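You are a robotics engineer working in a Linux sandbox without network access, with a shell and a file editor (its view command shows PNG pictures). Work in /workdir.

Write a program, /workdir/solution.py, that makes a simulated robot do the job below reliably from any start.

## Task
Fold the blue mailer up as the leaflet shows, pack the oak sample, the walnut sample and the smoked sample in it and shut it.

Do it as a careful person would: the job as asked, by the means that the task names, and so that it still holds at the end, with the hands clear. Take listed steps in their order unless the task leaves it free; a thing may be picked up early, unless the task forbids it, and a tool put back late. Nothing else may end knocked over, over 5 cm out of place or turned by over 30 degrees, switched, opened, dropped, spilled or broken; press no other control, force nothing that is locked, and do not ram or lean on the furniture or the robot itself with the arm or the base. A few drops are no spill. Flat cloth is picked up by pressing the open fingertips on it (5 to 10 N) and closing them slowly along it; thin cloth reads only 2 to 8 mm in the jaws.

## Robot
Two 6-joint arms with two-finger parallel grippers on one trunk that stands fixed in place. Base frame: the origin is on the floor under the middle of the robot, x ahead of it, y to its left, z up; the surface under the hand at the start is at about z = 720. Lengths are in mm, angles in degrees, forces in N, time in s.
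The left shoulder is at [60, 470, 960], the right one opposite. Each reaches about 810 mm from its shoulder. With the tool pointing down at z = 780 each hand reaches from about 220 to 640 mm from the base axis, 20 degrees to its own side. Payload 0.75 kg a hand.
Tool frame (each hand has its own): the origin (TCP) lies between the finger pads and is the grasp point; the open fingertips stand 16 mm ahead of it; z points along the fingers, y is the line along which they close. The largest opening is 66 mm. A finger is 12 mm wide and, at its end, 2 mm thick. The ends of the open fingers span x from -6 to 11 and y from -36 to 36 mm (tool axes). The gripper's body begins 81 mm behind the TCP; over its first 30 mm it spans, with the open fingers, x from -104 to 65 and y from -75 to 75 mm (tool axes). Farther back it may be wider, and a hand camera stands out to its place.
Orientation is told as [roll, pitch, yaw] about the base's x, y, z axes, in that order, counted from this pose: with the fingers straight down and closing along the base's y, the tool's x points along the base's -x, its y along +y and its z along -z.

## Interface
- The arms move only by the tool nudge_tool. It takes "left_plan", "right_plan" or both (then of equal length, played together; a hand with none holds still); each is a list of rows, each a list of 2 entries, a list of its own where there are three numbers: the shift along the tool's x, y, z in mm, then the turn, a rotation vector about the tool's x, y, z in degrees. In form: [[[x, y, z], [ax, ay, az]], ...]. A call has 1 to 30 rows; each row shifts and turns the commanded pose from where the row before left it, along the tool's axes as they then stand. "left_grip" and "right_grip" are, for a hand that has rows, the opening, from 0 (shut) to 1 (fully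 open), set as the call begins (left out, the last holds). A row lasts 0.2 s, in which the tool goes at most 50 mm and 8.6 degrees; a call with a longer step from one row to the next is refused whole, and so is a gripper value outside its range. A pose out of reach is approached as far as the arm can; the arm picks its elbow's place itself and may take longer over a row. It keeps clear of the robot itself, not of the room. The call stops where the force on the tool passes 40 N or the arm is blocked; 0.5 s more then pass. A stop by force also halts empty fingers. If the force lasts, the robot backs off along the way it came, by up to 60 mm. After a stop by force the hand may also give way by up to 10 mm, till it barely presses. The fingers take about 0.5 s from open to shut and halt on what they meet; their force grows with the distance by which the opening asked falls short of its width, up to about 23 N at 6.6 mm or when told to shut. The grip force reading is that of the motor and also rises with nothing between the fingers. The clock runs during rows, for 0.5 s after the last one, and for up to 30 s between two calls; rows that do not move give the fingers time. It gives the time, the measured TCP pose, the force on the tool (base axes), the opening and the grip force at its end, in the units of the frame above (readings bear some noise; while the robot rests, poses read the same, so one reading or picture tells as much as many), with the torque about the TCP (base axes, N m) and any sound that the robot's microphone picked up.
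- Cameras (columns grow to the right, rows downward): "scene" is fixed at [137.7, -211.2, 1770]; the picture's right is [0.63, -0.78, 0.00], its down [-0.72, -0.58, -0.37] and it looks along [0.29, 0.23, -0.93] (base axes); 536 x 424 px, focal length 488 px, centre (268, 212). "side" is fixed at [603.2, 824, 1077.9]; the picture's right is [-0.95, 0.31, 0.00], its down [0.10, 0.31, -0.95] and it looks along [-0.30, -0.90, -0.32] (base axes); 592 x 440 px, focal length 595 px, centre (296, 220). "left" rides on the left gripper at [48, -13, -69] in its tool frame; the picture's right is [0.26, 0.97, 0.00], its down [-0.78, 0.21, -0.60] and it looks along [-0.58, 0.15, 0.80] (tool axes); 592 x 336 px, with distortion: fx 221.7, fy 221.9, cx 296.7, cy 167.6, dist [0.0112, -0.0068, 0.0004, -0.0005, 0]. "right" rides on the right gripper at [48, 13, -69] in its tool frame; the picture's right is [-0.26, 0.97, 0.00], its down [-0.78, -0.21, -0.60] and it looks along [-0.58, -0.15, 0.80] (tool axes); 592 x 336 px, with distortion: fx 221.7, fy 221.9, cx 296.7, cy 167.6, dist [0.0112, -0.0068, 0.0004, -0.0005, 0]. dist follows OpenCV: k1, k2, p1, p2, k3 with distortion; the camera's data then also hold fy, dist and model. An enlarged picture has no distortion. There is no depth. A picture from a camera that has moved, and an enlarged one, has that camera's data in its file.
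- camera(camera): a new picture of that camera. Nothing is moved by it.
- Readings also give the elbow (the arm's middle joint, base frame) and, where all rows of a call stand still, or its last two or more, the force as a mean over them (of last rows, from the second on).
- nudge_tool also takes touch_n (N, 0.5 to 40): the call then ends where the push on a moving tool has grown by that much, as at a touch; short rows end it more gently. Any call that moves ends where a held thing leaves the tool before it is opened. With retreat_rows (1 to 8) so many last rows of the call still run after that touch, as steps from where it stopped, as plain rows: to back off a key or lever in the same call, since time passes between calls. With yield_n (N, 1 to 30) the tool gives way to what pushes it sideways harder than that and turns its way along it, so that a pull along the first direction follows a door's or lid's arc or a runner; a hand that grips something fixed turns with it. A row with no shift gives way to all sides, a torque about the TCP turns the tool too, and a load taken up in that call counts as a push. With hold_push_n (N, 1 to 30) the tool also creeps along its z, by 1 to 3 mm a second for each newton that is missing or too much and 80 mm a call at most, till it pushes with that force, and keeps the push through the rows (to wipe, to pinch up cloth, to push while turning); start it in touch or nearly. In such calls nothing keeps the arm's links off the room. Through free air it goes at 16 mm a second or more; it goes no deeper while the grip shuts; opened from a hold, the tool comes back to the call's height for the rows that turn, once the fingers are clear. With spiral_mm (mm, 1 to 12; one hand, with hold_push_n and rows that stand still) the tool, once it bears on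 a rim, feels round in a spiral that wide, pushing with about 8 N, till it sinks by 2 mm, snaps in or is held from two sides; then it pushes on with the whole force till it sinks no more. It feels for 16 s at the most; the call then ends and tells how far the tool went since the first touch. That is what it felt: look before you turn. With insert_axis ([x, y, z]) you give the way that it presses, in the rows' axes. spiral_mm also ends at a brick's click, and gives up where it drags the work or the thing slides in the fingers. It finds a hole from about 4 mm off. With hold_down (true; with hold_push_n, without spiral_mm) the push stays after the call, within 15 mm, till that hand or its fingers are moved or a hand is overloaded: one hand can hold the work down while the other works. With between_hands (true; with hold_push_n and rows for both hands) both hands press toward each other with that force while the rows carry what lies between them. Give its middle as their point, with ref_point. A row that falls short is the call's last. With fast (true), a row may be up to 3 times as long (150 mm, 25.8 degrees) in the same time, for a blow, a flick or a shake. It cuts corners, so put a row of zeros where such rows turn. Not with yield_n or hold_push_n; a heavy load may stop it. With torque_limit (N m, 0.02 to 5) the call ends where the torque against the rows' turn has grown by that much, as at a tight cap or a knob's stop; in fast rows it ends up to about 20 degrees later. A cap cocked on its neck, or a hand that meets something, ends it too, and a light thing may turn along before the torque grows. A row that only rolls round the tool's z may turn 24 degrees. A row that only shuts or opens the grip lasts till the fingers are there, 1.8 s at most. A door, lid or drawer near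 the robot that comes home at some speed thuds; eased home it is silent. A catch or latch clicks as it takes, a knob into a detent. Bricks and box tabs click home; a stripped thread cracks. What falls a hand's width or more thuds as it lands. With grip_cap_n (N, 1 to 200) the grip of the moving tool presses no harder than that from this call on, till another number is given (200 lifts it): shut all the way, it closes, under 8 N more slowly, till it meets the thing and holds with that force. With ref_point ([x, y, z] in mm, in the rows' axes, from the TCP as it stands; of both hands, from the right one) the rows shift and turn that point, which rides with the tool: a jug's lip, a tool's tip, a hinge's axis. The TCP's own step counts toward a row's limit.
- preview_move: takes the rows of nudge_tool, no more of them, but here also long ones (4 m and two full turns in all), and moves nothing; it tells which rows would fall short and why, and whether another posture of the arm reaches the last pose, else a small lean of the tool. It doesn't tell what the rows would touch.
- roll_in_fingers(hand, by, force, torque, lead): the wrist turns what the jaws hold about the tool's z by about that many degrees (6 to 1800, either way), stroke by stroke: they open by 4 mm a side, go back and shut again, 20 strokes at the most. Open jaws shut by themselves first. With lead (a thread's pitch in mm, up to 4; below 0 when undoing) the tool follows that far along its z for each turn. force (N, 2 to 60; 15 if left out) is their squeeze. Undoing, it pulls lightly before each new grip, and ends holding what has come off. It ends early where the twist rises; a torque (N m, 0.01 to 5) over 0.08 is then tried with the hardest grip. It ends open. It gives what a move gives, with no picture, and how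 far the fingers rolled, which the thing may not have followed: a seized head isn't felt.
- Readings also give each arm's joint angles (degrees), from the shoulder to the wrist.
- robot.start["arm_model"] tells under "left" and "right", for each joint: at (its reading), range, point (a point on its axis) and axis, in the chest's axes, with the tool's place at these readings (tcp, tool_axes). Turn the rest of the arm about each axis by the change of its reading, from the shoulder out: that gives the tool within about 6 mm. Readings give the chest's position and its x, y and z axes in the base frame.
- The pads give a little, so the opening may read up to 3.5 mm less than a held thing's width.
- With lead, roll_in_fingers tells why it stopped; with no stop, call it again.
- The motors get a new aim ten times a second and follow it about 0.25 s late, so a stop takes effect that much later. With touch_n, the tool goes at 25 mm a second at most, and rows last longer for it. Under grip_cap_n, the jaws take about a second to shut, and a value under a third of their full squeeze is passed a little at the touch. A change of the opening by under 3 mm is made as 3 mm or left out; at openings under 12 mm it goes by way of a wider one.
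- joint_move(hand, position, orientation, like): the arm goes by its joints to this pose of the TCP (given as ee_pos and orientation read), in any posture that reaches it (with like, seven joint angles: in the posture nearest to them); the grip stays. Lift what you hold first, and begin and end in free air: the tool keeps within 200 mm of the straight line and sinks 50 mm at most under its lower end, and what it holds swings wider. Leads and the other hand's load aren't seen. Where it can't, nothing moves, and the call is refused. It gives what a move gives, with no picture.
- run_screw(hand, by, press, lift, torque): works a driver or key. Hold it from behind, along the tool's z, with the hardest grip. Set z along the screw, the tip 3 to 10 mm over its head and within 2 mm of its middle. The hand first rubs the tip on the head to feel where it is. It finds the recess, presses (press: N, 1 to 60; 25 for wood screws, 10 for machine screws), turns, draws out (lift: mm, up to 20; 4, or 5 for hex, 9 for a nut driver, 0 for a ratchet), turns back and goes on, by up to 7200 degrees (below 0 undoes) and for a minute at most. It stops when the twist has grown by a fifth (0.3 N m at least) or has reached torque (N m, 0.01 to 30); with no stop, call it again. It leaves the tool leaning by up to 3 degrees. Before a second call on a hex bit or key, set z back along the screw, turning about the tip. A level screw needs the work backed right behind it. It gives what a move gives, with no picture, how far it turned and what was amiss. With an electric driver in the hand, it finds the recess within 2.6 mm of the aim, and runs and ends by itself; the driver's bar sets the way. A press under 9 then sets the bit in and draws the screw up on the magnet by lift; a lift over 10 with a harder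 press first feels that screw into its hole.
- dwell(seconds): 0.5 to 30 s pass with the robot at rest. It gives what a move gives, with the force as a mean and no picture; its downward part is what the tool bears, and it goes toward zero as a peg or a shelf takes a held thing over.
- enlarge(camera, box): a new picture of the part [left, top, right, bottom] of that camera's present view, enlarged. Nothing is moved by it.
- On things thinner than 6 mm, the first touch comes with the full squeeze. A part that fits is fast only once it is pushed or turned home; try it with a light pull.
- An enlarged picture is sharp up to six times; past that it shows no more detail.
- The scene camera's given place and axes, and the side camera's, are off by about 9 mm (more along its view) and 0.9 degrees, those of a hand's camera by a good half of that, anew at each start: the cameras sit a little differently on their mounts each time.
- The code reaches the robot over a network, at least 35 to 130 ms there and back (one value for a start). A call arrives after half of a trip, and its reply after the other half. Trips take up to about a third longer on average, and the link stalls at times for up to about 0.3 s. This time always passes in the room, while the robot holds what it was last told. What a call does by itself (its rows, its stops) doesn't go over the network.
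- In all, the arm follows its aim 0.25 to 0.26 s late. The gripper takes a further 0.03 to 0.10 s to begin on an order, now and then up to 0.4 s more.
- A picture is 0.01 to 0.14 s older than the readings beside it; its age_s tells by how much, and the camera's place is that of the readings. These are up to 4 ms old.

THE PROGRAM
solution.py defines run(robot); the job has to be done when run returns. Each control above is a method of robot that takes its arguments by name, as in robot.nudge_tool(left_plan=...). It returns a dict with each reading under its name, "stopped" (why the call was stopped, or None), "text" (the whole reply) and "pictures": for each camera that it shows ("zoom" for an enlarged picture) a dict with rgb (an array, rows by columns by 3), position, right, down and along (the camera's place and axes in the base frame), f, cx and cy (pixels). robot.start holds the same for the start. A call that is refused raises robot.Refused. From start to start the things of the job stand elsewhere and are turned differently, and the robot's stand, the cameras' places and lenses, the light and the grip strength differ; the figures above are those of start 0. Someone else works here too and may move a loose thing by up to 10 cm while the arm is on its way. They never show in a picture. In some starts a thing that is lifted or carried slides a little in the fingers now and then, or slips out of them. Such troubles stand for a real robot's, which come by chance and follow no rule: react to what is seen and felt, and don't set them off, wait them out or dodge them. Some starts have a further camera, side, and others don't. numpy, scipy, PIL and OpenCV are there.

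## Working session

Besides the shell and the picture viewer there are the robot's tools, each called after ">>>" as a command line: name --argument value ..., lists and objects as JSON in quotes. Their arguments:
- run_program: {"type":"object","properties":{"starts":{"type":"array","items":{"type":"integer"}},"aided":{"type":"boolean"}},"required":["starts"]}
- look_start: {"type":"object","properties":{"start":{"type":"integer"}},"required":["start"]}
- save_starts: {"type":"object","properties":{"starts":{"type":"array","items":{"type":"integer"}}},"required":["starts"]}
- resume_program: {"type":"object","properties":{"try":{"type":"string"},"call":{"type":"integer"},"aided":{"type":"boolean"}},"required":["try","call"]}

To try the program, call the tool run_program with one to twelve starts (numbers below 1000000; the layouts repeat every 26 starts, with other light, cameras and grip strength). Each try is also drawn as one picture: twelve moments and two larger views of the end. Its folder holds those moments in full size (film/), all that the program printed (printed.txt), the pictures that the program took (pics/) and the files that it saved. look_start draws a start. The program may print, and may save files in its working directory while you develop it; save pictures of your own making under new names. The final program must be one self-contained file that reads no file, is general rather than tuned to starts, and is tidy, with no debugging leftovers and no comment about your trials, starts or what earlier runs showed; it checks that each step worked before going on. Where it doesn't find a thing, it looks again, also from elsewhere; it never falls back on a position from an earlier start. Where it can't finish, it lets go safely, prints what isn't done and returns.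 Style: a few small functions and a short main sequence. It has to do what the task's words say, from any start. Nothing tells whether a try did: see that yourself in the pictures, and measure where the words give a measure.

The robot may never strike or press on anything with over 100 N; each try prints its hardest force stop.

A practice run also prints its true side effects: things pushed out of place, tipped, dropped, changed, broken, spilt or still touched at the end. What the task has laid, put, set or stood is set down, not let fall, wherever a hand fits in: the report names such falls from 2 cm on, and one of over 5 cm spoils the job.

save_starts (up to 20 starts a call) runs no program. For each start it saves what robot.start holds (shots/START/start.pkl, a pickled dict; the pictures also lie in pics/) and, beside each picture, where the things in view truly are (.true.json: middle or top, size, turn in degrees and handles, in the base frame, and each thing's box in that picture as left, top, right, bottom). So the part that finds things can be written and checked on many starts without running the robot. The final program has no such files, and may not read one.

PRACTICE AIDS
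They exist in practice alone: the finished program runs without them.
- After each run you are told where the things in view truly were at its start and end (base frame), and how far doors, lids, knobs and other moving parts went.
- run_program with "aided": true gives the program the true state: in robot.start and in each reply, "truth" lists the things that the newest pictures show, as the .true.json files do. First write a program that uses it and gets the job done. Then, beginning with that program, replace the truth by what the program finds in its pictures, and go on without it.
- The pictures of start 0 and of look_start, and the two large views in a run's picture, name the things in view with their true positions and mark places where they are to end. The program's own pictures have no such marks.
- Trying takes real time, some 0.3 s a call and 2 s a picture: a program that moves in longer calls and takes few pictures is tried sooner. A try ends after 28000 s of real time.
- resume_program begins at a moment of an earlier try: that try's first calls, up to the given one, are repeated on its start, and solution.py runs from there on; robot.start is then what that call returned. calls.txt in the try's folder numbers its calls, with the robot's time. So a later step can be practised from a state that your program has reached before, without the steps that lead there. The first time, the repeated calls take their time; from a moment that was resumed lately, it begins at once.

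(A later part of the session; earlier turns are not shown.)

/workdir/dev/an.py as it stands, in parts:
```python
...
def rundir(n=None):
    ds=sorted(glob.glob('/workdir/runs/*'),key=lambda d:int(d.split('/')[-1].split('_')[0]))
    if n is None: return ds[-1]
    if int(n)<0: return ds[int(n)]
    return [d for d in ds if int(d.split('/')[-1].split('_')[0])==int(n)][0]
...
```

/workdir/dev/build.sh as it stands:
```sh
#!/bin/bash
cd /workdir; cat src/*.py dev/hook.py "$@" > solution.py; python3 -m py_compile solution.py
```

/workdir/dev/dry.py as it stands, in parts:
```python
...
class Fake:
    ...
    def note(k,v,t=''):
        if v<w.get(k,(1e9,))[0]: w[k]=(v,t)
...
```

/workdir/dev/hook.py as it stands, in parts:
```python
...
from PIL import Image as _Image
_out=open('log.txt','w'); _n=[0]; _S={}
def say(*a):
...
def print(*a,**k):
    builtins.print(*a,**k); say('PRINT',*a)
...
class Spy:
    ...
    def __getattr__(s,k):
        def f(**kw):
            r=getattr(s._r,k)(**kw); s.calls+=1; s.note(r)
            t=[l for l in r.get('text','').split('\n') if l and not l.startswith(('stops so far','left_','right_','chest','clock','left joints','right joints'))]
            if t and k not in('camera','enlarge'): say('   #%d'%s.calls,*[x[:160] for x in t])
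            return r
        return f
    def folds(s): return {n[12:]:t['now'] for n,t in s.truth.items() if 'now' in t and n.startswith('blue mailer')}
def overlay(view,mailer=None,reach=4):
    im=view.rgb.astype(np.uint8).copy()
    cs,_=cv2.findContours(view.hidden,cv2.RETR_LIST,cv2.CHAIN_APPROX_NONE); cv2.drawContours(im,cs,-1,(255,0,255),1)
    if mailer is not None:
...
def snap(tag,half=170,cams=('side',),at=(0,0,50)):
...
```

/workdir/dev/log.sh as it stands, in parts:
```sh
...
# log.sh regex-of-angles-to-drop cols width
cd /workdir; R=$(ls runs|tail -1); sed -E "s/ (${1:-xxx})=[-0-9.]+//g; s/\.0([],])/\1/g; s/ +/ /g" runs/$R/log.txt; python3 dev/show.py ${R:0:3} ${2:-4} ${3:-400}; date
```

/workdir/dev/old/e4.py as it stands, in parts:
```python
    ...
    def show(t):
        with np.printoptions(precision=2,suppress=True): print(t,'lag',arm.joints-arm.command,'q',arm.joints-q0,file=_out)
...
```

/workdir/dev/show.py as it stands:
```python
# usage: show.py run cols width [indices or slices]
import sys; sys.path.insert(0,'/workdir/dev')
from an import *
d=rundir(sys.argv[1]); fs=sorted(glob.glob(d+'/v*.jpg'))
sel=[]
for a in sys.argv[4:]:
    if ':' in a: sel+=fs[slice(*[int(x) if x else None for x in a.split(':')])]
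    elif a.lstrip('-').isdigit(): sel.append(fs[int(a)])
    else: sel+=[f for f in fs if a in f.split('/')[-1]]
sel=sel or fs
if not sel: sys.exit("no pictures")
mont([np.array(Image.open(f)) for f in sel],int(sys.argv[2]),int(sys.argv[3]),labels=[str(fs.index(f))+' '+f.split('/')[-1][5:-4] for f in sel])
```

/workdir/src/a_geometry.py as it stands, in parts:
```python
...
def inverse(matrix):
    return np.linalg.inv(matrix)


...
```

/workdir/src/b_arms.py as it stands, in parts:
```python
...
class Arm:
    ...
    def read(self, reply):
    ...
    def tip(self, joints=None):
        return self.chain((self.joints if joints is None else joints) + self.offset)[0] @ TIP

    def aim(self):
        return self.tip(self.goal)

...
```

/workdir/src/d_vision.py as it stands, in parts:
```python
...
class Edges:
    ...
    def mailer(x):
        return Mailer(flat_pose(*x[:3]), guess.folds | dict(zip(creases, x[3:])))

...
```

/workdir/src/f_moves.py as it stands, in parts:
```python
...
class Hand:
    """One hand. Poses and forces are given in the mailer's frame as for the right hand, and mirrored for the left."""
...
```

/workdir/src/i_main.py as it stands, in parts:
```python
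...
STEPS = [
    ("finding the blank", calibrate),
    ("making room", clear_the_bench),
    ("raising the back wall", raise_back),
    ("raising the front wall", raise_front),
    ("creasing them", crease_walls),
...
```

```bash
cd /workdir; python3 - <<'E'
s=open('dev/hook.py').read()
s=s.replace("""            r=getattr(s._r,k)(**kw); s.calls+=1; s.note(r)
""","""            r=getattr(s._r,k)(**kw); s.calls+=1; s.note(r)
            if k not in('camera','enlarge') and 'eyes' in _S:
                fs=[f for f in traceback.extract_stack()[:-1] if f.name not in('send','take','move','travel','go','fly','sweep','press','grip','settle','_wait2','wait')]
                e=_S['eyes']; P=inverse(e.mailer.place); o='#%d t%.0f %s:%d'%(s.calls,s.clock,fs[-1].name,fs[-1].lineno)
                for n,a in e.rig.arms.items():
                    a.read(r); t=(P@a.tip())[:3,3]; g=(P@a.aim())[:3,3]
                    o+=' | %s%s at%s err%s push%s F%s w%.1f'%(n[0].upper(),'*' if n+'_plan' in kw else ' ',t.round(0).astype(int).tolist(),(t-g).round(1).tolist(),(P[:3,:3]@a.push).round(0).astype(int).tolist(),(P[:3,:3]@a.force).round(0).astype(int).tolist(),a.width)
                builtins.print(o.replace(', ',','),file=_all,flush=True)
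""")
s=s.replace("_out=open('log.txt','w');","_out=open('log.txt','w'); _all=open('all.txt','w');")
open('dev/hook.py','w').write(s)
s=open('dev/show.py').read()
s=s.replace("d=rundir(sys.argv[1]);","d=glob.glob('/workdir/runs/%03d_start%s'%(int(sys.argv[1].split('/')[0]),(sys.argv[1].split('/')+['*'])[1]))[0];")
open('dev/show.py','w').write(s)
E
cat dev/build.sh; cat dev/sub.py; cat dev/dry.py
for s in 26 28 30 35 55 68; do echo "--- $s"; awk '/step 11 /{p=1} p' runs/053_start$s/log.txt | grep -v err | cut -c1-200; done
```

```text
#!/bin/bash
cd /workdir; cat src/*.py dev/hook.py "$@" > solution.py; python3 -m py_compile solution.py
def sub(f,a,b,n=1):
    f='/workdir/src/'+[x for x in __import__('os').listdir('/workdir/src') if x.startswith(f)][0]
    s=open(f).read(); assert s.count(a)==n,(f,a,s.count(a)); open(f,'w').write(s.replace(a,b))
# dry run of src: ideal arms, no pictures. usage: dry.py layout [first step] [last step]
import sys,os,pickle,traceback,numpy as np
sys.path.insert(0,'/workdir/dev')
import lay; G=lay.__dict__; from lay import *
from scipy.spatial import ConvexHull
K=int(sys.argv[1]); A=int(sys.argv[2]) if len(sys.argv)>2 else 0; B=int(sys.argv[3]) if len(sys.argv)>3 else 99
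PART=['f-','f+','rail','body','D405','cam']
def dense(h):
    s=np.linspace(0,1,5)[:,None,None,None]; return np.unique((h[:,None]*s+h*(1-s)).reshape(-1,3).round(1),axis=0)
_H={}
def prep(w):
    w=round(w)
    if w not in _H: _H[w]=[(dense(h),ConvexHull(h).equations) for h in hand_hulls(w)]
    return _H[w]
BE=(dense(BEAM),ConvexHull(BEAM).equations)
def d2(A,TA,B,TB):
    M=inverse(TA)@TB
    return min((carry(M,B[0])@A[1][:,:3].T+A[1][:,3]).max(1).min(),(carry(inverse(M),A[0])@B[1][:,:3].T+B[1][:,3]).max(1).min())
T=truth(K); TOPS={w:flat_pose(*T[w+' sample']['centre'][:2],T[w+' sample']['yaw'],736) for w in WOODS if w+' sample' in T}
CL={n:t for n,t in T.items() if not n.startswith('blue') and 'size' in t and 'centre' in t and not n.endswith('sample')}
def boxh(t): h=carry(flat_pose(*t['centre'][:2],t.get('yaw',0),t['centre'][2]),block(*[(-s/2,s/2) for s in t['size']])); return dense(h),ConvexHull(h).equations
CL={n:boxh(t) for n,t in CL.items()}
class Fake:
    class Refused(Exception): pass
    start=pickle.load(open('/workdir/shots/%d/start.pkl'%K,'rb'))
    def __getattr__(s,k): return lambda **kw: {'text':'','stopped':None}
_st=Arm.step_to
def st(s,j,p):
    s.__dict__.setdefault('trk',[]).append(j); return _st(s,j,p)
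Arm.step_to=st
_P={k:(lambda h:(dense(h),ConvexHull(h).equations))(np.array([(u,v,z) for u,v in PANELS[k][3] for z in(0,3)])) for k in PANELS}
ROWS=[0,0]; SEEN=set()
def send(rig,rows,grips,**o):
    m=eyes.mailer; FR={k:f for k,f in m.frames().items() if f[2,2]<0.99}; N=max(map(len,rows.values())); ROWS[0]+=N; ROWS[1]+=(N+29)//30; rig.heard='click'
    for n,w in grips.items(): rig.arms[n].width=w
    tr={n:a.__dict__.pop('trk',[]) or [a.goal] for n,a in rig.arms.items()}; N=max(map(len,tr.values())); w={}
    def note(k,v,t=''):
        if v<w.get(k,(1e9,))[0]: w[k]=(v,t)
    for i in sorted(set(list(range(0,N,3))+[N-1])):
        T={}
        for n,a in rig.arms.items():
            j=tr[n][min(i,len(tr[n])-1)]; T[n]=a.tip(j)
            if n in rows:
                note('q6',175-abs(j[5]),n); note('q5',abs(j[4]),n); note('elbow',j[2],n)
                for p,h in zip(PART,prep(a.width)):
                    if p[0]!='f' or FLY[0]: note('table',carry(T[n],h[0])[:,2].min()-TABLE,n+p)
                    for k,f in FR.items():
                        if p[0]!='f' or FLY[0]: note('card',d2(_P[k],f,h,T[n]),n+' '+p+'/'+k)
                    note('beam',d2(BE,np.eye(4),h,T[n]),n+p)
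                    for k,c in CL.items():
                        if np.linalg.norm(c[0][0]-T[n][:3,3])<400: note('clutter',d2(c,np.eye(4),h,T[n]),n+p+'/'+k)
                    for k,t in TOPS.items():
                        if p[0]!='f' or FLY[0]: note('sample',d2(SB,t,h,T[n]),n+p+'/'+k)
        if np.linalg.norm(T['left'][:3,3]-T['right'][:3,3])<330:
            for p,h in zip(PART,prep(rig.arms['left'].width)):
                for q,g in zip(PART,prep(rig.arms['right'].width)): note('hands',d2(h,T['left'],g,T['right']),p+'/'+q)
    lim=dict(q6=8,card=6 if not FLY[0] else 10,q5=13,elbow=24,table=10,beam=15,hands=28,clutter=25,sample=8); bad=['%s %.0f %s'%(k,*v) for k,v in w.items() if v[0]<lim[k]]
    if bad and (where(),str(bad)) not in SEEN: SEEN.add((where(),str(bad))); print(where(),'; '.join(bad))
    for a in rig.arms.values(): a.joints=a.goal.copy()
h=block((-42,42),(-20,20),(-16,0)); SB=(dense(h),ConvexHull(h).equations)
_L=lay.src.split('\n'); FLY=[0]
_tv=Rig.travel
def tv(*a,**k):
    FLY[0]=1
    try: _tv(*a,**k)
    finally: FLY[0]=0
Rig.travel=tv
def where():
    f=[x for x in traceback.extract_stack() if x.filename=='<string>' and x.name not in('send','move','travel','go','fly','sweep','attempt','fold','press','both_fly')]
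    return '>'.join(x.name for x in f[-2:])+'[%s]'%(_L[f[-1].lineno-1].strip()[:42])
Rig.send=send; Rig.take=lambda s,r:None; Eyes.view=Eyes.overview=lambda *a,**k:None
def follow(s,v,g,l,d): s.mailer=g; return True
Eyes.follow=follow
M0=flat_pose(*T['blue mailer']['centre'][:2],T['blue mailer']['yaw'])
Eyes.sight=Eyes.find_fingertips=lambda *a:True
def cal(l,r):
    eyes.mailer=Mailer(M0); both_fly((l,r),ASIDE); print(sight_blank(l),sight_blank(r))
G['find_samples']=lambda v,w:{k:TOPS[k] for k in w if k in TOPS}
G['measure_sample']=lambda v,t,d:t; G['check_hold']=lambda h:None
G['bare_room']=lambda v,g:np.min([np.linalg.norm(g[...,None,:2]-c[0][::7,:2],axis=-1).min(-1) for c in CL.values()]+[np.linalg.norm(g[...,None,:2]-carry(t,SB[0])[::3,:2],axis=-1).min(-1) for t in TOPS.values()],axis=0)
_pick,_sd=pick,set_down; HELD=[0]
def pk(h,top,grip):
    w=min(TOPS,key=lambda w:gap(TOPS[w],top)[0]); t=TOPS.pop(w); print('  pick',w,h.name,np.r_[top[:2,3],yaw_of(top)].round(),(turn_vector(grip@inverse(grasp(0,0)))).round()); HELD[0]=w,grip; _pick(h,top,grip)
def sd(h,tip):
    _sd(h,tip); t=tip@inverse(HELD[0][1]); print('  put',np.r_[t[:3,3],yaw_of(t)].round())
    if gap(t,eyes.mailer.place)[0]>70: TOPS[HELD[0][0]]=t
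G['pick']=pk; G['set_down']=sd
_mv=Rig.move
def mv(s,*a,**k):
    try: _mv(s,*a,**k)
    except Trouble as e: print('!!!',where(),e); raise
Rig.move=mv
eyes=Eyes(Rig(Fake())); l,r=Hand('left',eyes),Hand('right',eyes); l.other,r.other=r,l; eyes.mailer=Mailer(M0)
STEPS[0]=('cal',cal)
if A>=7:
    eyes.mailer=Mailer(BENCH,{k:90 for k in list(PANELS)[1:] if k not in('lid','tuck','left wing','right wing')})
if A>=10: TOPS.clear()
if A>0: _q=print; print=lambda *a:None; both_fly((l,r),HOME); print=_q
for k,(n,f) in list(enumerate(STEPS))[A:B+1]:
    print('==',k,n,'%.0fs'%(ROWS[0]*.2+ROWS[1]*.7),ROWS[1])
    try: f(l,r)
    except Trouble as e: print('!!! TROUBLE',e); traceback.print_exc(limit=-4); break
print('end %.0fs'%(ROWS[0]*.2+ROWS[1]*.7),ROWS[1])
--- 26
== #655 t1430 real 811 step 11 shutting the lid
#667 t1449 look ok E(375,3,-90.3) front=90 back=89 tuck=64 lfe=90 lbe=90 lw=92 lo=90 lt=88 li=92 rfe=90 rbe=90 rw=91 ro=90 rt=88 ri=92 | 337/497 0.7s
           T(369,1,-90.0 tilt 0) bw=89 fw=90 lbe=89 lfe=89 liw=84 llw=90 low=90 lwt=95 rlw=91 tf=65
#667 t1449 right crease_lid 0
#672 snap hold T(369,1,-90.0 tilt 0) fw=90 lbe=90 lfe=90 liw=84 llw=90 low=90 lwt=95 lid=76 rlw=91 rwt=81 tf=65
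#677 t1477 look ok E(373,3,-90.1) front=90 back=91 lid=46 tuck=67 lfe=90 lbe=90 lw=92 lo=90 lt=88 li=92 rfe=90 rbe=90 rw=89 ro=90 rt=88 ri=92 | 286/422 1.4s lid 87/107 tuck 68/86
           T(369,1,-90.0 tilt 0) bw=91 fw=90 lbe=90 lfe=90 liw=84 llw=90 low=90 lwt=95 lid=45 rlw=91 tf=65
#677 t1477 right tuck_in 0
#680 snap tuck_in_1758 T(369,1,-90.0 tilt 0) fw=90 lbe=90 lfe=90 liw=84 llw=90 low=90 lwt=95 lid=45 rlw=91 rwt=81 tf=65
#687 snap tuck_in_1760 T(369,1,-90.0 tilt 0) fw=90 lbe=90 lfe=90 liw=84 llw=90 low=90 lwt=95 lid=45 rlw=91 rwt=81 tf=66
#689 snap tuck_in_1764 T(369,1,-90.0 tilt 0) fw=90 lbe=90 lfe=90 liw=84 llw=90 low=90 lwt=95 lid=48 rlw=91 rwt=82 tf=76
#692 snap tuck_in_1764 T(369,1,-90.0 tilt 0) fw=90 lbe=90 lfe=90 liw=84 llw=90 low=90 lwt=95 lid=47 rlw=91 rwt=82 tf=90
#695 snap tuck_in_1764 T(369,1,-90.0 tilt 0) fw=90 lbe=90 lfe=90 liw=84 llw=90 low=90 lwt=95 lid=48 rlw=91 rwt=82 tf=104
#698 snap tuck_in_1764 T(369,1,-90.0 tilt 0) fw=90 lbe=90 lfe=90 liw=84 llw=90 low=90 lwt=95 lid=50 rlw=91 rwt=82 tf=112
#701 snap tuck_in_1766 T(369,1,-90.0 tilt 0) fw=90 lbe=90 lfe=90 liw=84 llw=90 low=90 lwt=95 lid=68 rlw=91 rwt=82 tf=116
#703 snap tuck_in_1768 T(369,1,-90.0 tilt 0) fw=89 lbe=90 lfe=90 liw=84 llw=90 low=90 lwt=95 lid=62 rlw=91 rwt=82 tf=104
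#705 snap tuck_in_1768 T(369,1,-90.0 tilt 0) fw=89 lbe=90 lfe=90 liw=84 llw=90 low=90 lwt=95 lid=68 rlw=91 rwt=82 tf=104
#707 snap tuck_in_1770 T(369,1,-90.0 tilt 0) fw=89 lbe=90 lfe=90 liw=84 llw=90 low=90 lwt=95 lid=91 rfe=89 rwt=82 tf=88
#710 snap hold T(369,1,-90.0 tilt 0) fw=89 lbe=90 lfe=90 liw=84 llw=90 low=90 lwt=95 lid=92 rfe=89 rwt=82 tf=88
#713 snap tuck_in_1774 T(369,1,-90.0 tilt 0) fw=89 lbe=90 lfe=90 liw=84 llw=90 low=90 lwt=95 lid=92 rfe=89 rwt=82 tf=88
#715 snap tuck_in_1775 T(369,1,-90.0 tilt 0) bw=91 fw=89 lbe=90 lfe=90 liw=84 llw=90 low=90 lwt=95 lid=91 rwt=82 tf=88
#718 t1529 look ok E(374,3,-89.9) front=90 back=92 lid=87 tuck=88 lfe=90 lbe=90 lw=92 lo=90 lt=88 li=92 rfe=90 rbe=90 rw=89 ro=90 rt=88 ri=92 | 373/497 1.5s lid 118/125 tuck 33/37
           T(369,1,-90.0 tilt 0) bw=91 fw=89 lbe=90 lfe=90 liw=84 llw=90 low=90 lwt=95 lid=91 rlw=91 tf=88
#724 t1544 look ok E(374,3,-89.6) front=90 back=91 lid=87 tuck=89 lfe=90 lbe=90 lw=92 lo=90 lt=88 li=92 rfe=90 rbe=90 rw=89 ro=90 rt=88 ri=92 | 421/557 1.0s lid 163/175
           T(369,1,-89.0 tilt 0) lbe=90 lfe=89 liw=85 llw=90 low=90 lwt=94 rfe=89 riw=98 rlw=91 row=90 rwt=82
PRINT The mailer is folded, packed and shut.
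== end #724 t1544 real 886
--- 28
== #674 t1417 real 767 step 11 shutting the lid
#686 t1437 look ok E(383,1,-89.7) front=90 back=90 lid=-3 tuck=69 lfe=90 lbe=90 lw=93 lo=90 lt=88 li=92 rfe=90 rbe=90 rw=91 ro=90 rt=88 ri=92 | 464/556 0.7s
           T(380,2,-89.0 tilt 0) bw=89 fw=90 lbe=89 lfe=89 liw=96 llw=93 low=90 lwt=83 rlw=89 tf=70
#686 t1437 right crease_lid 0
#692 snap hold T(378,2,-89.0 tilt 0) fw=90 lbe=90 lfe=89 liw=94 llw=93 low=90 lwt=85 lid=80 rlw=89 rwt=80 tf=70
#697 t1467 look ok E(381,-0,-90.3) front=90 back=91 lid=52 tuck=71 lfe=90 lbe=90 lw=93 lo=90 lt=88 li=92 rfe=90 rbe=90 rw=90 ro=90 rt=88 ri=92 | 365/463 1.3s lid 94/105 tuck 53/82
           T(378,2,-89.0 tilt 0) bw=91 fw=90 lbe=90 lfe=89 liw=93 llw=93 low=90 lwt=86 lid=48 rlw=89 tf=70
#697 t1467 right tuck_in 0
#700 snap tuck_in_1758 T(378,2,-89.0 tilt 0) fw=90 lbe=90 lfe=89 liw=93 llw=93 low=90 lwt=86 lid=50 rlw=89 rwt=80 tf=70
#706 snap tuck_in_1760 T(378,2,-89.0 tilt 0) fw=90 lbe=90 lfe=90 liw=93 llw=93 low=90 lwt=86 lid=53 rlw=89 rwt=80 tf=70
#708 snap tuck_in_1764 T(378,2,-89.0 tilt 0) fw=90 lbe=90 lfe=89 liw=93 llw=93 low=90 lwt=87 lid=54 rlw=89 rwt=80 tf=81
#711 snap tuck_in_1764 T(379,2,-89.0 tilt 0) fw=90 lbe=89 lfe=89 liw=92 llw=93 low=90 lwt=87 lid=52 rlw=89 rwt=80 tf=95
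#714 snap tuck_in_1764 T(379,2,-89.0 tilt 0) fw=90 lbe=89 lfe=89 liw=92 llw=93 low=90 lwt=87 lid=54 rlw=89 rwt=80 tf=108
#717 snap tuck_in_1764 T(379,2,-89.0 tilt 0) fw=90 lbe=89 lfe=89 liw=92 llw=93 low=90 lwt=87 lid=53 rlw=89 rwt=80 tf=120
#720 snap tuck_in_1766 T(380,2,-89.0 tilt 0) fw=90 lbe=89 lfe=89 liw=92 llw=93 low=90 lwt=87 lid=71 rlw=89 rwt=80 tf=118
#722 snap tuck_in_1768 T(380,2,-89.0 tilt 0) fw=90 lbe=89 lfe=89 liw=92 llw=93 low=90 lwt=87 lid=67 rlw=89 rwt=80 tf=104
#724 snap tuck_in_1768 T(380,2,-89.0 tilt 0) fw=90 lbe=90 lfe=89 liw=92 llw=93 low=90 lwt=87 lid=71 rlw=89 rwt=80 tf=103
#726 snap tuck_in_1770 T(380,2,-89.0 tilt 0) fw=89 lbe=90 lfe=89 liw=92 llw=93 low=90 lwt=87 lid=92 rfe=90 rwt=80 tf=88
#729 snap hold T(380,3,-89.0 tilt 0) fw=89 lbe=90 lfe=89 liw=92 llw=93 low=90 lwt=87 lid=92 rfe=90 rwt=81 tf=88
#732 snap tuck_in_1774 T(380,3,-89.0 tilt 0) fw=89 lbe=90 lfe=90 liw=91 llw=93 low=90 lwt=88 lid=92 rfe=90 rwt=81 tf=88
#734 snap tuck_in_1775 T(380,3,-89.0 tilt 0) bw=91 fw=89 lbe=90 lfe=90 liw=91 llw=93 low=90 lwt=88 lid=91 rwt=81 tf=88
#737 t1518 look ok E(383,0,-89.8) front=90 back=91 lid=88 tuck=88 lfe=90 lbe=90 lw=93 lo=90 lt=88 li=92 rfe=90 rbe=90 rw=90 ro=90 rt=88 ri=92 | 471/542 0.7s lid 118/127 tuck 31/35
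           T(380,3,-89.0 tilt 0) bw=91 fw=89 lbe=90 lfe=90 liw=91 llw=93 low=90 lwt=88 lid=91 rlw=89 tf=88
#743 t1533 look ok E(383,1,-89.9) front=90 back=91 lid=87 tuck=88 lfe=90 lbe=90 lw=93 lo=90 lt=88 li=92 rfe=90 rbe=90 rw=90 ro=90 rt=88 ri=92 | 550/652 1.0s lid 202/213
           T(380,2,-89.0 tilt 0) lbe=90 lfe=89 liw=91 llw=93 low=90 lwt=88 rfe=90 riw=99 rlw=89 row=90 rwt=81
PRINT The mailer is folded, packed and shut.
== end #743 t1533 real 840
--- 30
== #698 t1472 real 806 step 11 shutting the lid
#708 t1490 look ok E(386,1,-89.8) front=90 back=88 lid=2 tuck=65 lfe=90 lbe=90 lw=87 lo=90 lt=88 li=92 rfe=90 rbe=90 rw=94 ro=90 rt=88 ri=92 | 378/563 0.7s
           T(378,-1,-90.0 tilt 1) bw=89 fw=90 lbe=89 lfe=89 liw=86 llw=91 low=90 lwt=93 rwt=81 tf=67
#708 t1490 right crease_lid 0
#713 snap hold T(376,0,-91.0 tilt 0) fw=90 lbe=90 lfe=89 liw=84 llw=91 low=90 lwt=95 lid=75 rlw=89 rwt=81 tf=67
#718 t1519 look ok E(385,1,-91.3) front=90 back=92 lid=46 tuck=72 lfe=90 lbe=90 lw=87 lo=90 lt=88 li=92 rfe=90 rbe=90 rw=95 ro=90 rt=88 ri=92 | 310/424 1.3s lid 83/102 tuck 49/76
           T(376,0,-91.0 tilt 0) bw=91 fw=90 lbe=90 lfe=89 liw=84 llw=91 low=90 lwt=95 lid=44 rlw=88 tf=67
#718 t1519 right tuck_in 0
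#721 snap tuck_in_1758 T(376,0,-91.0 tilt 0) fw=90 lbe=90 lfe=89 liw=84 llw=91 low=90 lwt=95 lid=44 rlw=88 rwt=81 tf=68
#725 snap tuck_in_1760 T(376,0,-91.0 tilt 0) fw=90 lbe=90 lfe=89 liw=84 llw=91 low=90 lwt=95 lid=47 rlw=88 rwt=81 tf=72
#727 snap tuck_in_1764 T(376,0,-91.0 tilt 0) fw=90 lbe=90 lfe=89 liw=84 llw=91 low=90 lwt=95 lid=51 rlw=88 rwt=81 tf=83
#730 snap tuck_in_1764 T(376,0,-91.0 tilt 0) fw=90 lbe=89 lfe=89 liw=84 llw=91 low=90 lwt=95 lid=51 rlw=88 rwt=81 tf=97
#733 snap tuck_in_1764 T(377,0,-91.0 tilt 0) fw=90 lbe=89 lfe=89 liw=84 llw=91 low=90 lwt=95 lid=52 rlw=88 rwt=81 tf=107
#736 snap tuck_in_1764 T(377,0,-90.0 tilt 0) fw=90 lbe=89 lfe=89 liw=84 llw=91 low=90 lwt=95 lid=52 rlw=88 rwt=81 tf=117
#739 snap tuck_in_1766 T(377,0,-90.0 tilt 0) fw=90 lbe=89 lfe=89 liw=84 llw=91 low=90 lwt=95 lid=72 rlw=88 rwt=81 tf=118
#741 snap tuck_in_1768 T(377,0,-90.0 tilt 0) fw=90 lbe=89 lfe=89 liw=84 llw=91 low=90 lwt=95 lid=66 rlw=88 rwt=81 tf=104
#743 snap tuck_in_1768 T(377,0,-90.0 tilt 0) fw=90 lbe=90 lfe=89 liw=84 llw=91 low=90 lwt=95 lid=70 rlw=88 rwt=81 tf=103
#745 snap tuck_in_1770 T(377,0,-90.0 tilt 0) fw=89 lbe=90 lfe=89 liw=84 llw=91 low=90 lwt=95 lid=92 rfe=90 rwt=81 tf=88
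#748 snap hold T(377,0,-90.0 tilt 0) fw=89 lbe=90 lfe=89 liw=84 llw=91 low=90 lwt=95 lid=92 rfe=89 rwt=81 tf=88
#751 snap tuck_in_1774 T(377,0,-90.0 tilt 0) fw=89 lbe=90 lfe=89 liw=84 llw=91 low=90 lwt=95 lid=92 rfe=89 rwt=81 tf=88
#753 snap tuck_in_1775 T(377,0,-90.0 tilt 0) bw=91 fw=89 lbe=90 lfe=89 liw=84 llw=91 low=90 lwt=95 lid=91 rwt=81 tf=88
#756 t1570 look ok E(386,1,-90.6) front=90 back=91 lid=91 tuck=85 lfe=90 lbe=90 lw=87 lo=90 lt=88 li=92 rfe=90 rbe=90 rw=95 ro=90 rt=88 ri=92 | 393/501 1.4s lid 111/115 tuck 27/30
           T(377,0,-90.0 tilt 0) bw=91 fw=89 lbe=90 lfe=89 liw=84 llw=91 low=90 lwt=95 lid=91 rlw=89 tf=88
#762 t1586 look ok E(386,1,-90.5) front=90 back=91 lid=92 tuck=85 lfe=90 lbe=90 lw=87 lo=90 lt=88 li=92 rfe=90 rbe=90 rw=95 ro=90 rt=88 ri=92 | 385/518 1.0s lid 112/114
           T(377,0,-90.0 tilt 0) lbe=90 lfe=89 liw=85 llw=91 low=90 lwt=95 rfe=89 riw=98 rlw=89 row=90 rwt=81
PRINT The mailer is folded, packed and shut.
== end #762 t1586 real 880
--- 35
== #648 t1350 real 745 step 11 shutting the lid
#657 t1367 look ok E(383,-1,-90.0) front=90 back=89 tuck=65 lfe=90 lbe=90 lw=92 lo=90 lt=88 li=92 rfe=90 rbe=90 rw=87 ro=90 rt=88 ri=92 | 499/641 0.7s
           T(378,-2,-90.0 tilt 0) bw=89 fw=89 lbe=90 lfe=90 liw=92 llw=90 low=90 lwt=88 rwt=81 tf=67
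#657 t1367 right crease_lid 0
#662 snap hold T(377,-2,-90.0 tilt 0) fw=89 lbe=90 lfe=90 liw=92 llw=90 low=90 lwt=88 lid=76 rlw=89 rwt=81 tf=67
#667 t1396 look ok E(382,-1,-90.0) front=90 back=92 lid=43 tuck=69 lfe=90 lbe=90 lw=92 lo=90 lt=88 li=92 rfe=90 rbe=90 rw=87 ro=90 rt=88 ri=92 | 391/500 1.2s lid 97/109 tuck 40/45
           T(377,-2,-90.0 tilt 0) bw=91 fw=90 lbe=90 lfe=90 liw=92 llw=90 low=90 lwt=88 lid=45 rlw=88 tf=67
#667 t1396 right tuck_in 0
#670 snap tuck_in_1758 T(377,-2,-90.0 tilt 0) fw=90 lbe=90 lfe=90 liw=92 llw=90 low=90 lwt=88 lid=45 rlw=88 rwt=81 tf=67
#674 snap tuck_in_1760 T(377,-2,-90.0 tilt 0) fw=90 lbe=90 lfe=90 liw=92 llw=90 low=90 lwt=88 lid=45 rlw=88 rwt=81 tf=67
#676 snap tuck_in_1764 T(377,-2,-90.0 tilt 0) fw=90 lbe=90 lfe=90 liw=92 llw=90 low=90 lwt=88 lid=49 rlw=88 rwt=81 tf=82
#679 snap tuck_in_1764 T(377,-2,-90.0 tilt 0) fw=90 lbe=90 lfe=90 liw=92 llw=90 low=90 lwt=88 lid=50 rlw=88 rwt=81 tf=96
#682 snap tuck_in_1764 T(377,-2,-90.0 tilt 0) fw=90 lbe=90 lfe=90 liw=92 llw=90 low=90 lwt=88 lid=53 rlw=88 rwt=82 tf=110
   #684 stopped in row 3 (right hand): the held thing left the tool; the commanded pose is now the measured one
#686 snap tuck_in_1764 T(379,-2,-89.0 tilt 1) fw=90 lbe=89 lfe=89 liw=92 llw=90 low=90 lwt=88 lid=54 rlw=88 rwt=82 tf=119
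#689 snap tuck_in_1766 T(380,-1,-88.0 tilt 1) fw=90 lbe=89 lfe=89 liw=92 llw=90 low=90 lwt=88 lid=71 rlw=88 rwt=82 tf=115
#691 snap tuck_in_1768 T(380,-1,-88.0 tilt 1) fw=90 lbe=89 lfe=89 liw=92 llw=90 low=90 lwt=88 lid=68 rlw=88 rwt=82 tf=103
#693 snap tuck_in_1768 T(380,-1,-88.0 tilt 1) fw=90 lbe=89 lfe=89 liw=92 llw=90 low=90 lwt=88 lid=70 rlw=88 rwt=82 tf=102
#695 snap tuck_in_1770 T(379,0,-89.0 tilt 0) fw=90 lbe=89 lfe=89 liw=92 llw=90 low=89 lwt=88 lid=92 rfe=89 rwt=82 tf=88
#698 snap hold T(379,0,-88.0 tilt 0) fw=89 lbe=89 lfe=89 liw=92 llw=90 low=90 lwt=88 lid=92 rfe=89 rwt=82 tf=88
#701 snap tuck_in_1774 T(379,0,-88.0 tilt 0) fw=89 lbe=90 lfe=89 liw=92 llw=90 low=90 lwt=88 lid=92 rfe=89 rwt=82 tf=88
#703 snap tuck_in_1775 T(379,0,-88.0 tilt 1) bw=91 fw=89 lbe=90 lfe=89 liw=92 llw=90 low=90 lwt=88 lid=92 rwt=82 tf=88
#706 t1447 look ok E(384,2,-88.4) front=90 back=91 lid=91 tuck=84 lfe=90 lbe=90 lw=92 lo=90 lt=88 li=92 rfe=90 rbe=90 rw=87 ro=90 rt=88 ri=92 | 470/576 1.3s lid 110/116 tuck 49/69
           T(379,0,-88.0 tilt 1) bw=91 fw=89 lbe=90 lfe=89 liw=91 llw=90 low=90 lwt=88 lid=91 rlw=89 tf=88
#712 t1462 look ok E(384,2,-88.4) front=90 back=91 lid=93 tuck=85 lfe=90 lbe=90 lw=92 lo=90 lt=88 li=92 rfe=90 rbe=90 rw=87 ro=90 rt=88 ri=92 | 524/616 0.4s lid 131/139
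           T(379,0,-88.0 tilt 0) lbe=90 lfe=89 liw=91 llw=90 low=90 lwt=88 rfe=89 riw=98 rlw=89 row=90 rwt=82
PRINT The mailer is folded, packed and shut.
== end #712 t1462 real 817
--- 55
== #755 t1630 real 899 step 11 shutting the lid
#765 t1648 look ok E(380,1,-88.9) front=90 back=87 lid=2 tuck=72 lfe=90 lbe=90 lw=87 lo=90 lt=88 li=92 rfe=90 rbe=90 rw=93 ro=90 rt=88 ri=92 | 370/519 0.8s
           T(380,-1,-89.0 tilt 0) bw=89 fw=90 lbe=89 lfe=90 liw=98 llw=89 low=90 lwt=82 rwt=81 tf=73
#765 t1648 right crease_lid 0
#770 snap hold T(379,-1,-90.0 tilt 0) fw=90 lbe=90 lfe=90 liw=98 llw=89 low=90 lwt=82 lid=76 rlw=90 rwt=81 tf=73
#775 t1677 look ok E(379,-0,-89.7) front=90 back=91 lid=44 tuck=76 lfe=90 lbe=90 lw=86 lo=90 lt=88 li=92 rfe=90 rbe=90 rw=93 ro=90 rt=88 ri=92 | 294/392 1.5s lid 90/108 tuck 64/77
           T(379,-1,-90.0 tilt 0) bw=91 fw=90 lbe=90 lfe=90 liw=98 llw=89 low=90 lwt=82 lid=44 rlw=90 tf=73
#775 t1677 right tuck_in 0
#778 snap tuck_in_1758 T(379,-1,-90.0 tilt 0) fw=90 lbe=90 lfe=90 liw=98 llw=89 low=90 lwt=82 lid=44 rlw=90 rwt=81 tf=73
#785 snap tuck_in_1760 T(379,-1,-90.0 tilt 0) fw=90 lbe=90 lfe=90 liw=98 llw=89 low=90 lwt=82 lid=46 rlw=90 rwt=81 tf=76
#787 snap tuck_in_1764 T(379,-1,-90.0 tilt 0) fw=90 lbe=90 lfe=90 liw=98 llw=89 low=90 lwt=82 lid=52 rlw=90 rwt=81 tf=90
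#790 snap tuck_in_1764 T(379,-1,-89.0 tilt 0) fw=90 lbe=90 lfe=90 liw=98 llw=89 low=90 lwt=82 lid=53 rlw=90 rwt=81 tf=103
#793 snap tuck_in_1764 T(380,-1,-89.0 tilt 0) fw=90 lbe=90 lfe=90 liw=98 llw=89 low=90 lwt=82 lid=54 rlw=90 rwt=81 tf=116
#796 snap tuck_in_1764 T(380,-1,-89.0 tilt 0) fw=90 lbe=90 lfe=90 liw=98 llw=89 low=90 lwt=82 lid=53 rlw=90 rwt=81 tf=128
#799 snap tuck_in_1766 T(381,-1,-89.0 tilt 0) fw=90 lbe=90 lfe=90 liw=98 llw=89 low=90 lwt=82 lid=71 rlw=90 rwt=81 tf=127
#801 snap tuck_in_1768 T(381,-1,-89.0 tilt 0) fw=90 lbe=90 lfe=90 liw=98 llw=89 low=90 lwt=82 lid=69 rlw=90 rwt=81 tf=103
#803 snap tuck_in_1768 T(381,-1,-89.0 tilt 0) fw=90 lbe=90 lfe=90 liw=98 llw=89 low=90 lwt=82 lid=70 rlw=90 rwt=81 tf=103
#805 snap tuck_in_1770 T(381,-1,-89.0 tilt 0) fw=89 lbe=90 lfe=90 liw=98 llw=89 low=90 lwt=82 lid=91 rfe=89 rwt=81 tf=88
#808 snap hold T(381,-1,-89.0 tilt 0) fw=89 lbe=90 lfe=90 liw=97 llw=89 low=90 lwt=82 lid=92 rfe=89 rwt=81 tf=88
#811 snap tuck_in_1774 T(381,-1,-89.0 tilt 0) fw=89 lbe=90 lfe=90 liw=97 llw=89 low=90 lwt=82 lid=92 rfe=89 rwt=81 tf=88
#813 snap tuck_in_1775 T(381,-1,-89.0 tilt 0) bw=91 fw=89 lbe=90 lfe=90 liw=97 llw=89 low=90 lwt=82 lid=91 rwt=81 tf=88
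#816 t1731 look ok E(382,-0,-89.2) front=90 back=91 lid=94 tuck=85 lfe=90 lbe=90 lw=86 lo=90 lt=88 li=92 rfe=90 rbe=90 rw=93 ro=90 rt=88 ri=92 | 379/506 1.5s lid 109/114 tuck 0/0
           T(381,-1,-89.0 tilt 0) bw=91 fw=89 lbe=90 lfe=90 liw=97 llw=89 low=90 lwt=82 lid=91 rlw=90 tf=88
#822 t1746 look ok E(382,-1,-89.1) front=90 back=91 lid=88 tuck=88 lfe=90 lbe=90 lw=86 lo=90 lt=88 li=92 rfe=90 rbe=90 rw=93 ro=90 rt=88 ri=92 | 409/570 1.0s lid 175/219
           T(381,-2,-89.0 tilt 0) lbe=90 lfe=90 liw=97 llw=89 low=90 lwt=82 rfe=89 riw=98 rlw=90 row=90 rwt=81
PRINT The mailer is folded, packed and shut.
== end #822 t1746 real 974
--- 68
== #665 t1478 real 784 step 11 shutting the lid
#676 t1497 look ok E(378,2,-89.5) front=90 back=89 tuck=66 lfe=90 lbe=90 lw=88 lo=90 lt=88 li=92 rfe=90 rbe=90 rw=88 ro=90 rt=88 ri=92 | 410/500 0.7s
           T(375,0,-89.0 tilt 0) bw=89 fw=89 lbe=90 lfe=90 liw=97 llw=88 low=90 lwt=82 rwt=81 tf=68
#676 t1497 right crease_lid 0
#681 snap hold T(374,0,-90.0 tilt 0) fw=90 lbe=90 lfe=89 liw=97 llw=89 low=90 lwt=83 lid=78 rlw=89 rwt=81 tf=68
#686 t1527 look ok E(375,1,-89.7) front=90 back=91 lid=46 tuck=70 lfe=90 lbe=90 lw=88 lo=90 lt=88 li=92 rfe=90 rbe=90 rw=88 ro=90 rt=88 ri=92 | 335/398 1.3s lid 101/109 tuck 87/89
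           T(374,0,-90.0 tilt 0) bw=91 fw=90 lbe=90 lfe=89 liw=97 llw=88 low=90 lwt=83 lid=47 rlw=88 tf=68
#686 t1527 right tuck_in 0
#689 snap tuck_in_1758 T(374,0,-90.0 tilt 0) fw=90 lbe=90 lfe=89 liw=97 llw=88 low=90 lwt=83 lid=47 rlw=88 rwt=81 tf=68
#693 snap tuck_in_1760 T(374,0,-90.0 tilt 0) fw=90 lbe=90 lfe=89 liw=97 llw=88 low=90 lwt=83 lid=48 rlw=88 rwt=81 tf=68
#695 snap tuck_in_1764 T(374,0,-90.0 tilt 0) fw=90 lbe=90 lfe=89 liw=97 llw=88 low=90 lwt=83 lid=49 rlw=88 rwt=81 tf=77
#698 snap tuck_in_1764 T(374,0,-90.0 tilt 0) fw=90 lbe=89 lfe=89 liw=97 llw=88 low=90 lwt=83 lid=49 rlw=88 rwt=81 tf=90
#701 snap tuck_in_1764 T(374,0,-90.0 tilt 0) fw=90 lbe=89 lfe=89 liw=97 llw=88 low=90 lwt=83 lid=50 rlw=88 rwt=81 tf=103
#704 snap tuck_in_1764 T(375,0,-89.0 tilt 0) fw=90 lbe=89 lfe=89 liw=97 llw=88 low=90 lwt=83 lid=51 rlw=88 rwt=81 tf=116
#707 snap tuck_in_1766 T(375,1,-89.0 tilt 0) fw=90 lbe=89 lfe=89 liw=97 llw=88 low=90 lwt=83 lid=71 rlw=88 rwt=81 tf=113
#709 snap tuck_in_1768 T(375,1,-89.0 tilt 0) fw=90 lbe=89 lfe=89 liw=97 llw=88 low=90 lwt=83 lid=67 rlw=88 rwt=81 tf=104
#711 snap tuck_in_1768 T(375,1,-89.0 tilt 0) fw=90 lbe=90 lfe=89 liw=97 llw=89 low=90 lwt=83 lid=71 rlw=89 rwt=81 tf=103
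#713 snap tuck_in_1770 T(375,0,-89.0 tilt 0) fw=89 lbe=90 lfe=90 liw=97 llw=89 low=90 lwt=83 lid=92 rfe=89 rwt=81 tf=88
#716 snap hold T(375,1,-89.0 tilt 0) fw=89 lbe=90 lfe=89 liw=97 llw=89 low=90 lwt=83 lid=92 rfe=89 rwt=81 tf=88
#719 snap tuck_in_1774 T(375,1,-89.0 tilt 0) fw=89 lbe=90 lfe=90 liw=97 llw=89 low=90 lwt=83 lid=92 rfe=89 rwt=81 tf=88
#721 snap tuck_in_1775 T(375,1,-89.0 tilt 0) bw=91 fw=89 lbe=90 lfe=90 liw=97 llw=89 low=90 lwt=83 lid=92 rwt=81 tf=88
#724 t1580 look ok E(377,2,-88.8) front=90 back=91 lid=88 tuck=88 lfe=90 lbe=90 lw=88 lo=90 lt=88 li=92 rfe=90 rbe=90 rw=88 ro=90 rt=88 ri=92 | 502/576 0.7s lid 121/128 tuck 67/70
           T(375,1,-89.0 tilt 0) bw=91 fw=89 lbe=90 lfe=90 liw=96 llw=89 low=90 lwt=83 lid=91 rlw=89 tf=88
#730 t1595 look ok E(377,1,-88.9) front=90 back=91 lid=87 tuck=89 lfe=90 lbe=90 lw=88 lo=90 lt=88 li=92 rfe=90 rbe=90 rw=88 ro=90 rt=88 ri=92 | 568/628 0.6s lid 202/213
           T(376,0,-89.0 tilt 0) lbe=90 lfe=90 liw=96 llw=89 low=90 lwt=83 rfe=89 row=90 rwt=81
PRINT The mailer is folded, packed and shut.
== end #730 t1595 real 858
```

```bash
cd /workdir; cat > dev/x.py <<'E'
UPTO=4
def _watch(name,where):
    g=getattr(Hand,name)
    def f2(self,*a,**k):
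        try: g(self,*a,**k)
        finally:
            f=traceback.extract_stack()[-2]
            if f.name in where and _S['step']==3: snap('%s_%d'%(f.name,f.lineno),130,at=(0,-60,30))
    setattr(Hand,name,f2)
_watch('sweep',('catch_edge',))
STEPS[1]=('skip',lambda l,r:None)
_fold=Hand.fold
Hand.fold=lambda s,a,e,l,t=4:_fold(s,a,e,l,2)
E
dev/build.sh dev/x.py; cat runs/053_start34/log.txt; ls runs/053_start34/pics; awk '/step 7 /{p=1} p' runs/053_start32/log.txt | cut -c1-220
```

```text
== #0 t0 real 0 step 0 finding the blank
PRINT Stopped, because the blank is not in sight. Not done: finding the blank; making room; raising the back wall; raising the front wall; creasing them; folding the ears in; making the side walls; packing the oak sample; packing the walnut sample; packing the smoked sample; bending the tuck flap and the wings; shutting the lid
== end #17 t42 real 15
000_left.json
000_left.png
000_right.json
000_right.png
000_scene.json
000_scene.png
000_side.json
000_side.png
005_scene.json
005_scene.png
007_scene.json
007_scene.png
010_scene.json
010_scene.png
== #499 t1062 real 585 step 7 packing the oak sample
#504 samples 1.0s oak(392,392,158) walnut(552,295,112) smoked(550,-222,0) T oak(397,398,156) walnut(555,302,113) smoked(558,-214,-1)
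#508 t1081 look ok E(384,8,-90.2) front=90 back=90 tuck=2 lfe=90 lbe=90 lw=2 lo=90 lt=88 li=92 rfe=90 rbe=90 rw=2 ro=90 rt=88 ri=92 | 395/519 0.7s
           T(388,14,-90.0 tilt 0) lbe=90 lfe=90 liw=98 low=90 lwt=81 rbe=89 rfe=89 riw=97 row=90 rwt=83
#508 t1081 left stow oak
#511 measure [394.  394.  736.  154.5] guess [392.5 392.5 736.  157.5] T[397.0, 398.0, 728.0, 156.0]
PRINT stow: the sample is not in the fingers
#526 samples 1.1s oak(388,325,158) walnut(552,295,112) smoked(550,-222,0) T oak(391,331,161) walnut(555,302,113) smoked(558,-214,-1)
#530 t1126 look ok E(384,8,-90.3) front=90 back=90 tuck=2 lfe=90 lbe=90 lo=90 lt=88 li=92 rfe=90 rbe=90 ro=90 rt=88 ri=92 | 391/518 0.8s
           T(388,14,-90.0 tilt 0) lbe=90 lfe=90 liw=98 low=90 lwt=81 rbe=89 rfe=89 riw=97 row=90 rwt=83
#530 t1126 left stow oak
#533 measure [387.5 326.5 736.  160.5] guess [387.5 325.  736.  157.5] T[391.0, 331.0, 728.0, 161.0]
#555 measure [385.8  32.1 739.   -1.5] guess [386.3  33.1 739.   -0.3] T[392.0, 38.0, 731.0, -1.0]
== #556 t1172 real 628 step 8 packing the walnut sample
#561 samples 1.1s walnut(552,295,112) smoked(550,-222,0) T oak(392,38,-1) walnut(555,302,113) smoked(558,-214,-1)
#565 t1192 look ok E(383,8,-90.2) front=90 back=90 tuck=2 lfe=90 lbe=90 lo=90 lt=88 li=92 rfe=90 rbe=90 rw=2 ro=90 rt=88 ri=92 | 411/527 0.8s
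           T(388,14,-90.0 tilt 0) lbe=89 lfe=90 liw=98 low=90 lwt=81 rbe=89 rfe=90 riw=97 row=90 rwt=83
#565 t1192 left stow walnut
#569 measure [551.5 296.  736.  112.5] guess [552.5 295.  736.  112.5] T[555.0, 302.0, 728.0, 113.0]
#590 measure [389.4 -14.  739.    0. ] guess [385.4 -17.  739.   -0.2] T[395.0, -9.0, 731.0, 0.0]
== #591 t1245 real 656 step 9 packing the smoked sample
#596 samples 1.1s smoked(550,-222,0) T oak(392,44,-4) walnut(395,-9,0) smoked(558,-214,-1)
#600 t1264 look FAIL E(383,9,-91.0) front=90 back=89 lfe=90 lbe=90 lw=2 lo=90 lt=88 li=92 rfe=90 rbe=90 ro=90 rt=88 ri=92 | 309/541 0.8s
           T(387,14,-90.0 tilt 0) lbe=89 lfe=90 liw=98 low=90 lwt=81 rbe=89 riw=97 row=90 rwt=83
#603 t1270 look FAIL E(383,10,-90.8) front=90 back=88 tuck=5 lfe=90 lbe=90 lo=90 lt=88 li=92 rfe=90 rbe=90 rw=3 ro=90 rt=88 ri=92 | 383/710 1.1s
           T(387,14,-90.0 tilt 0) lbe=89 lfe=90 liw=98 low=90 lwt=81 rbe=89 riw=97 row=90 rwt=83
#607 t1281 look FAIL E(383,12,-90.8) front=90 back=88 tuck=6 lfe=90 lbe=90 lw=4 lo=90 lt=88 li=92 rfe=90 rbe=90 rw=2 ro=90 rt=88 ri=92 | 563/1021 1.5s
           T(387,14,-90.0 tilt 0) lbe=89 lfe=90 liw=98 low=90 lwt=81 rbe=89 row=90 rwt=83
PRINT Stopped, because the mailer cannot be made out. Not done: packing the smoked sample; bending the tuck flap and the wings; shutting the lid
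== end #617 t1301 real 678
```

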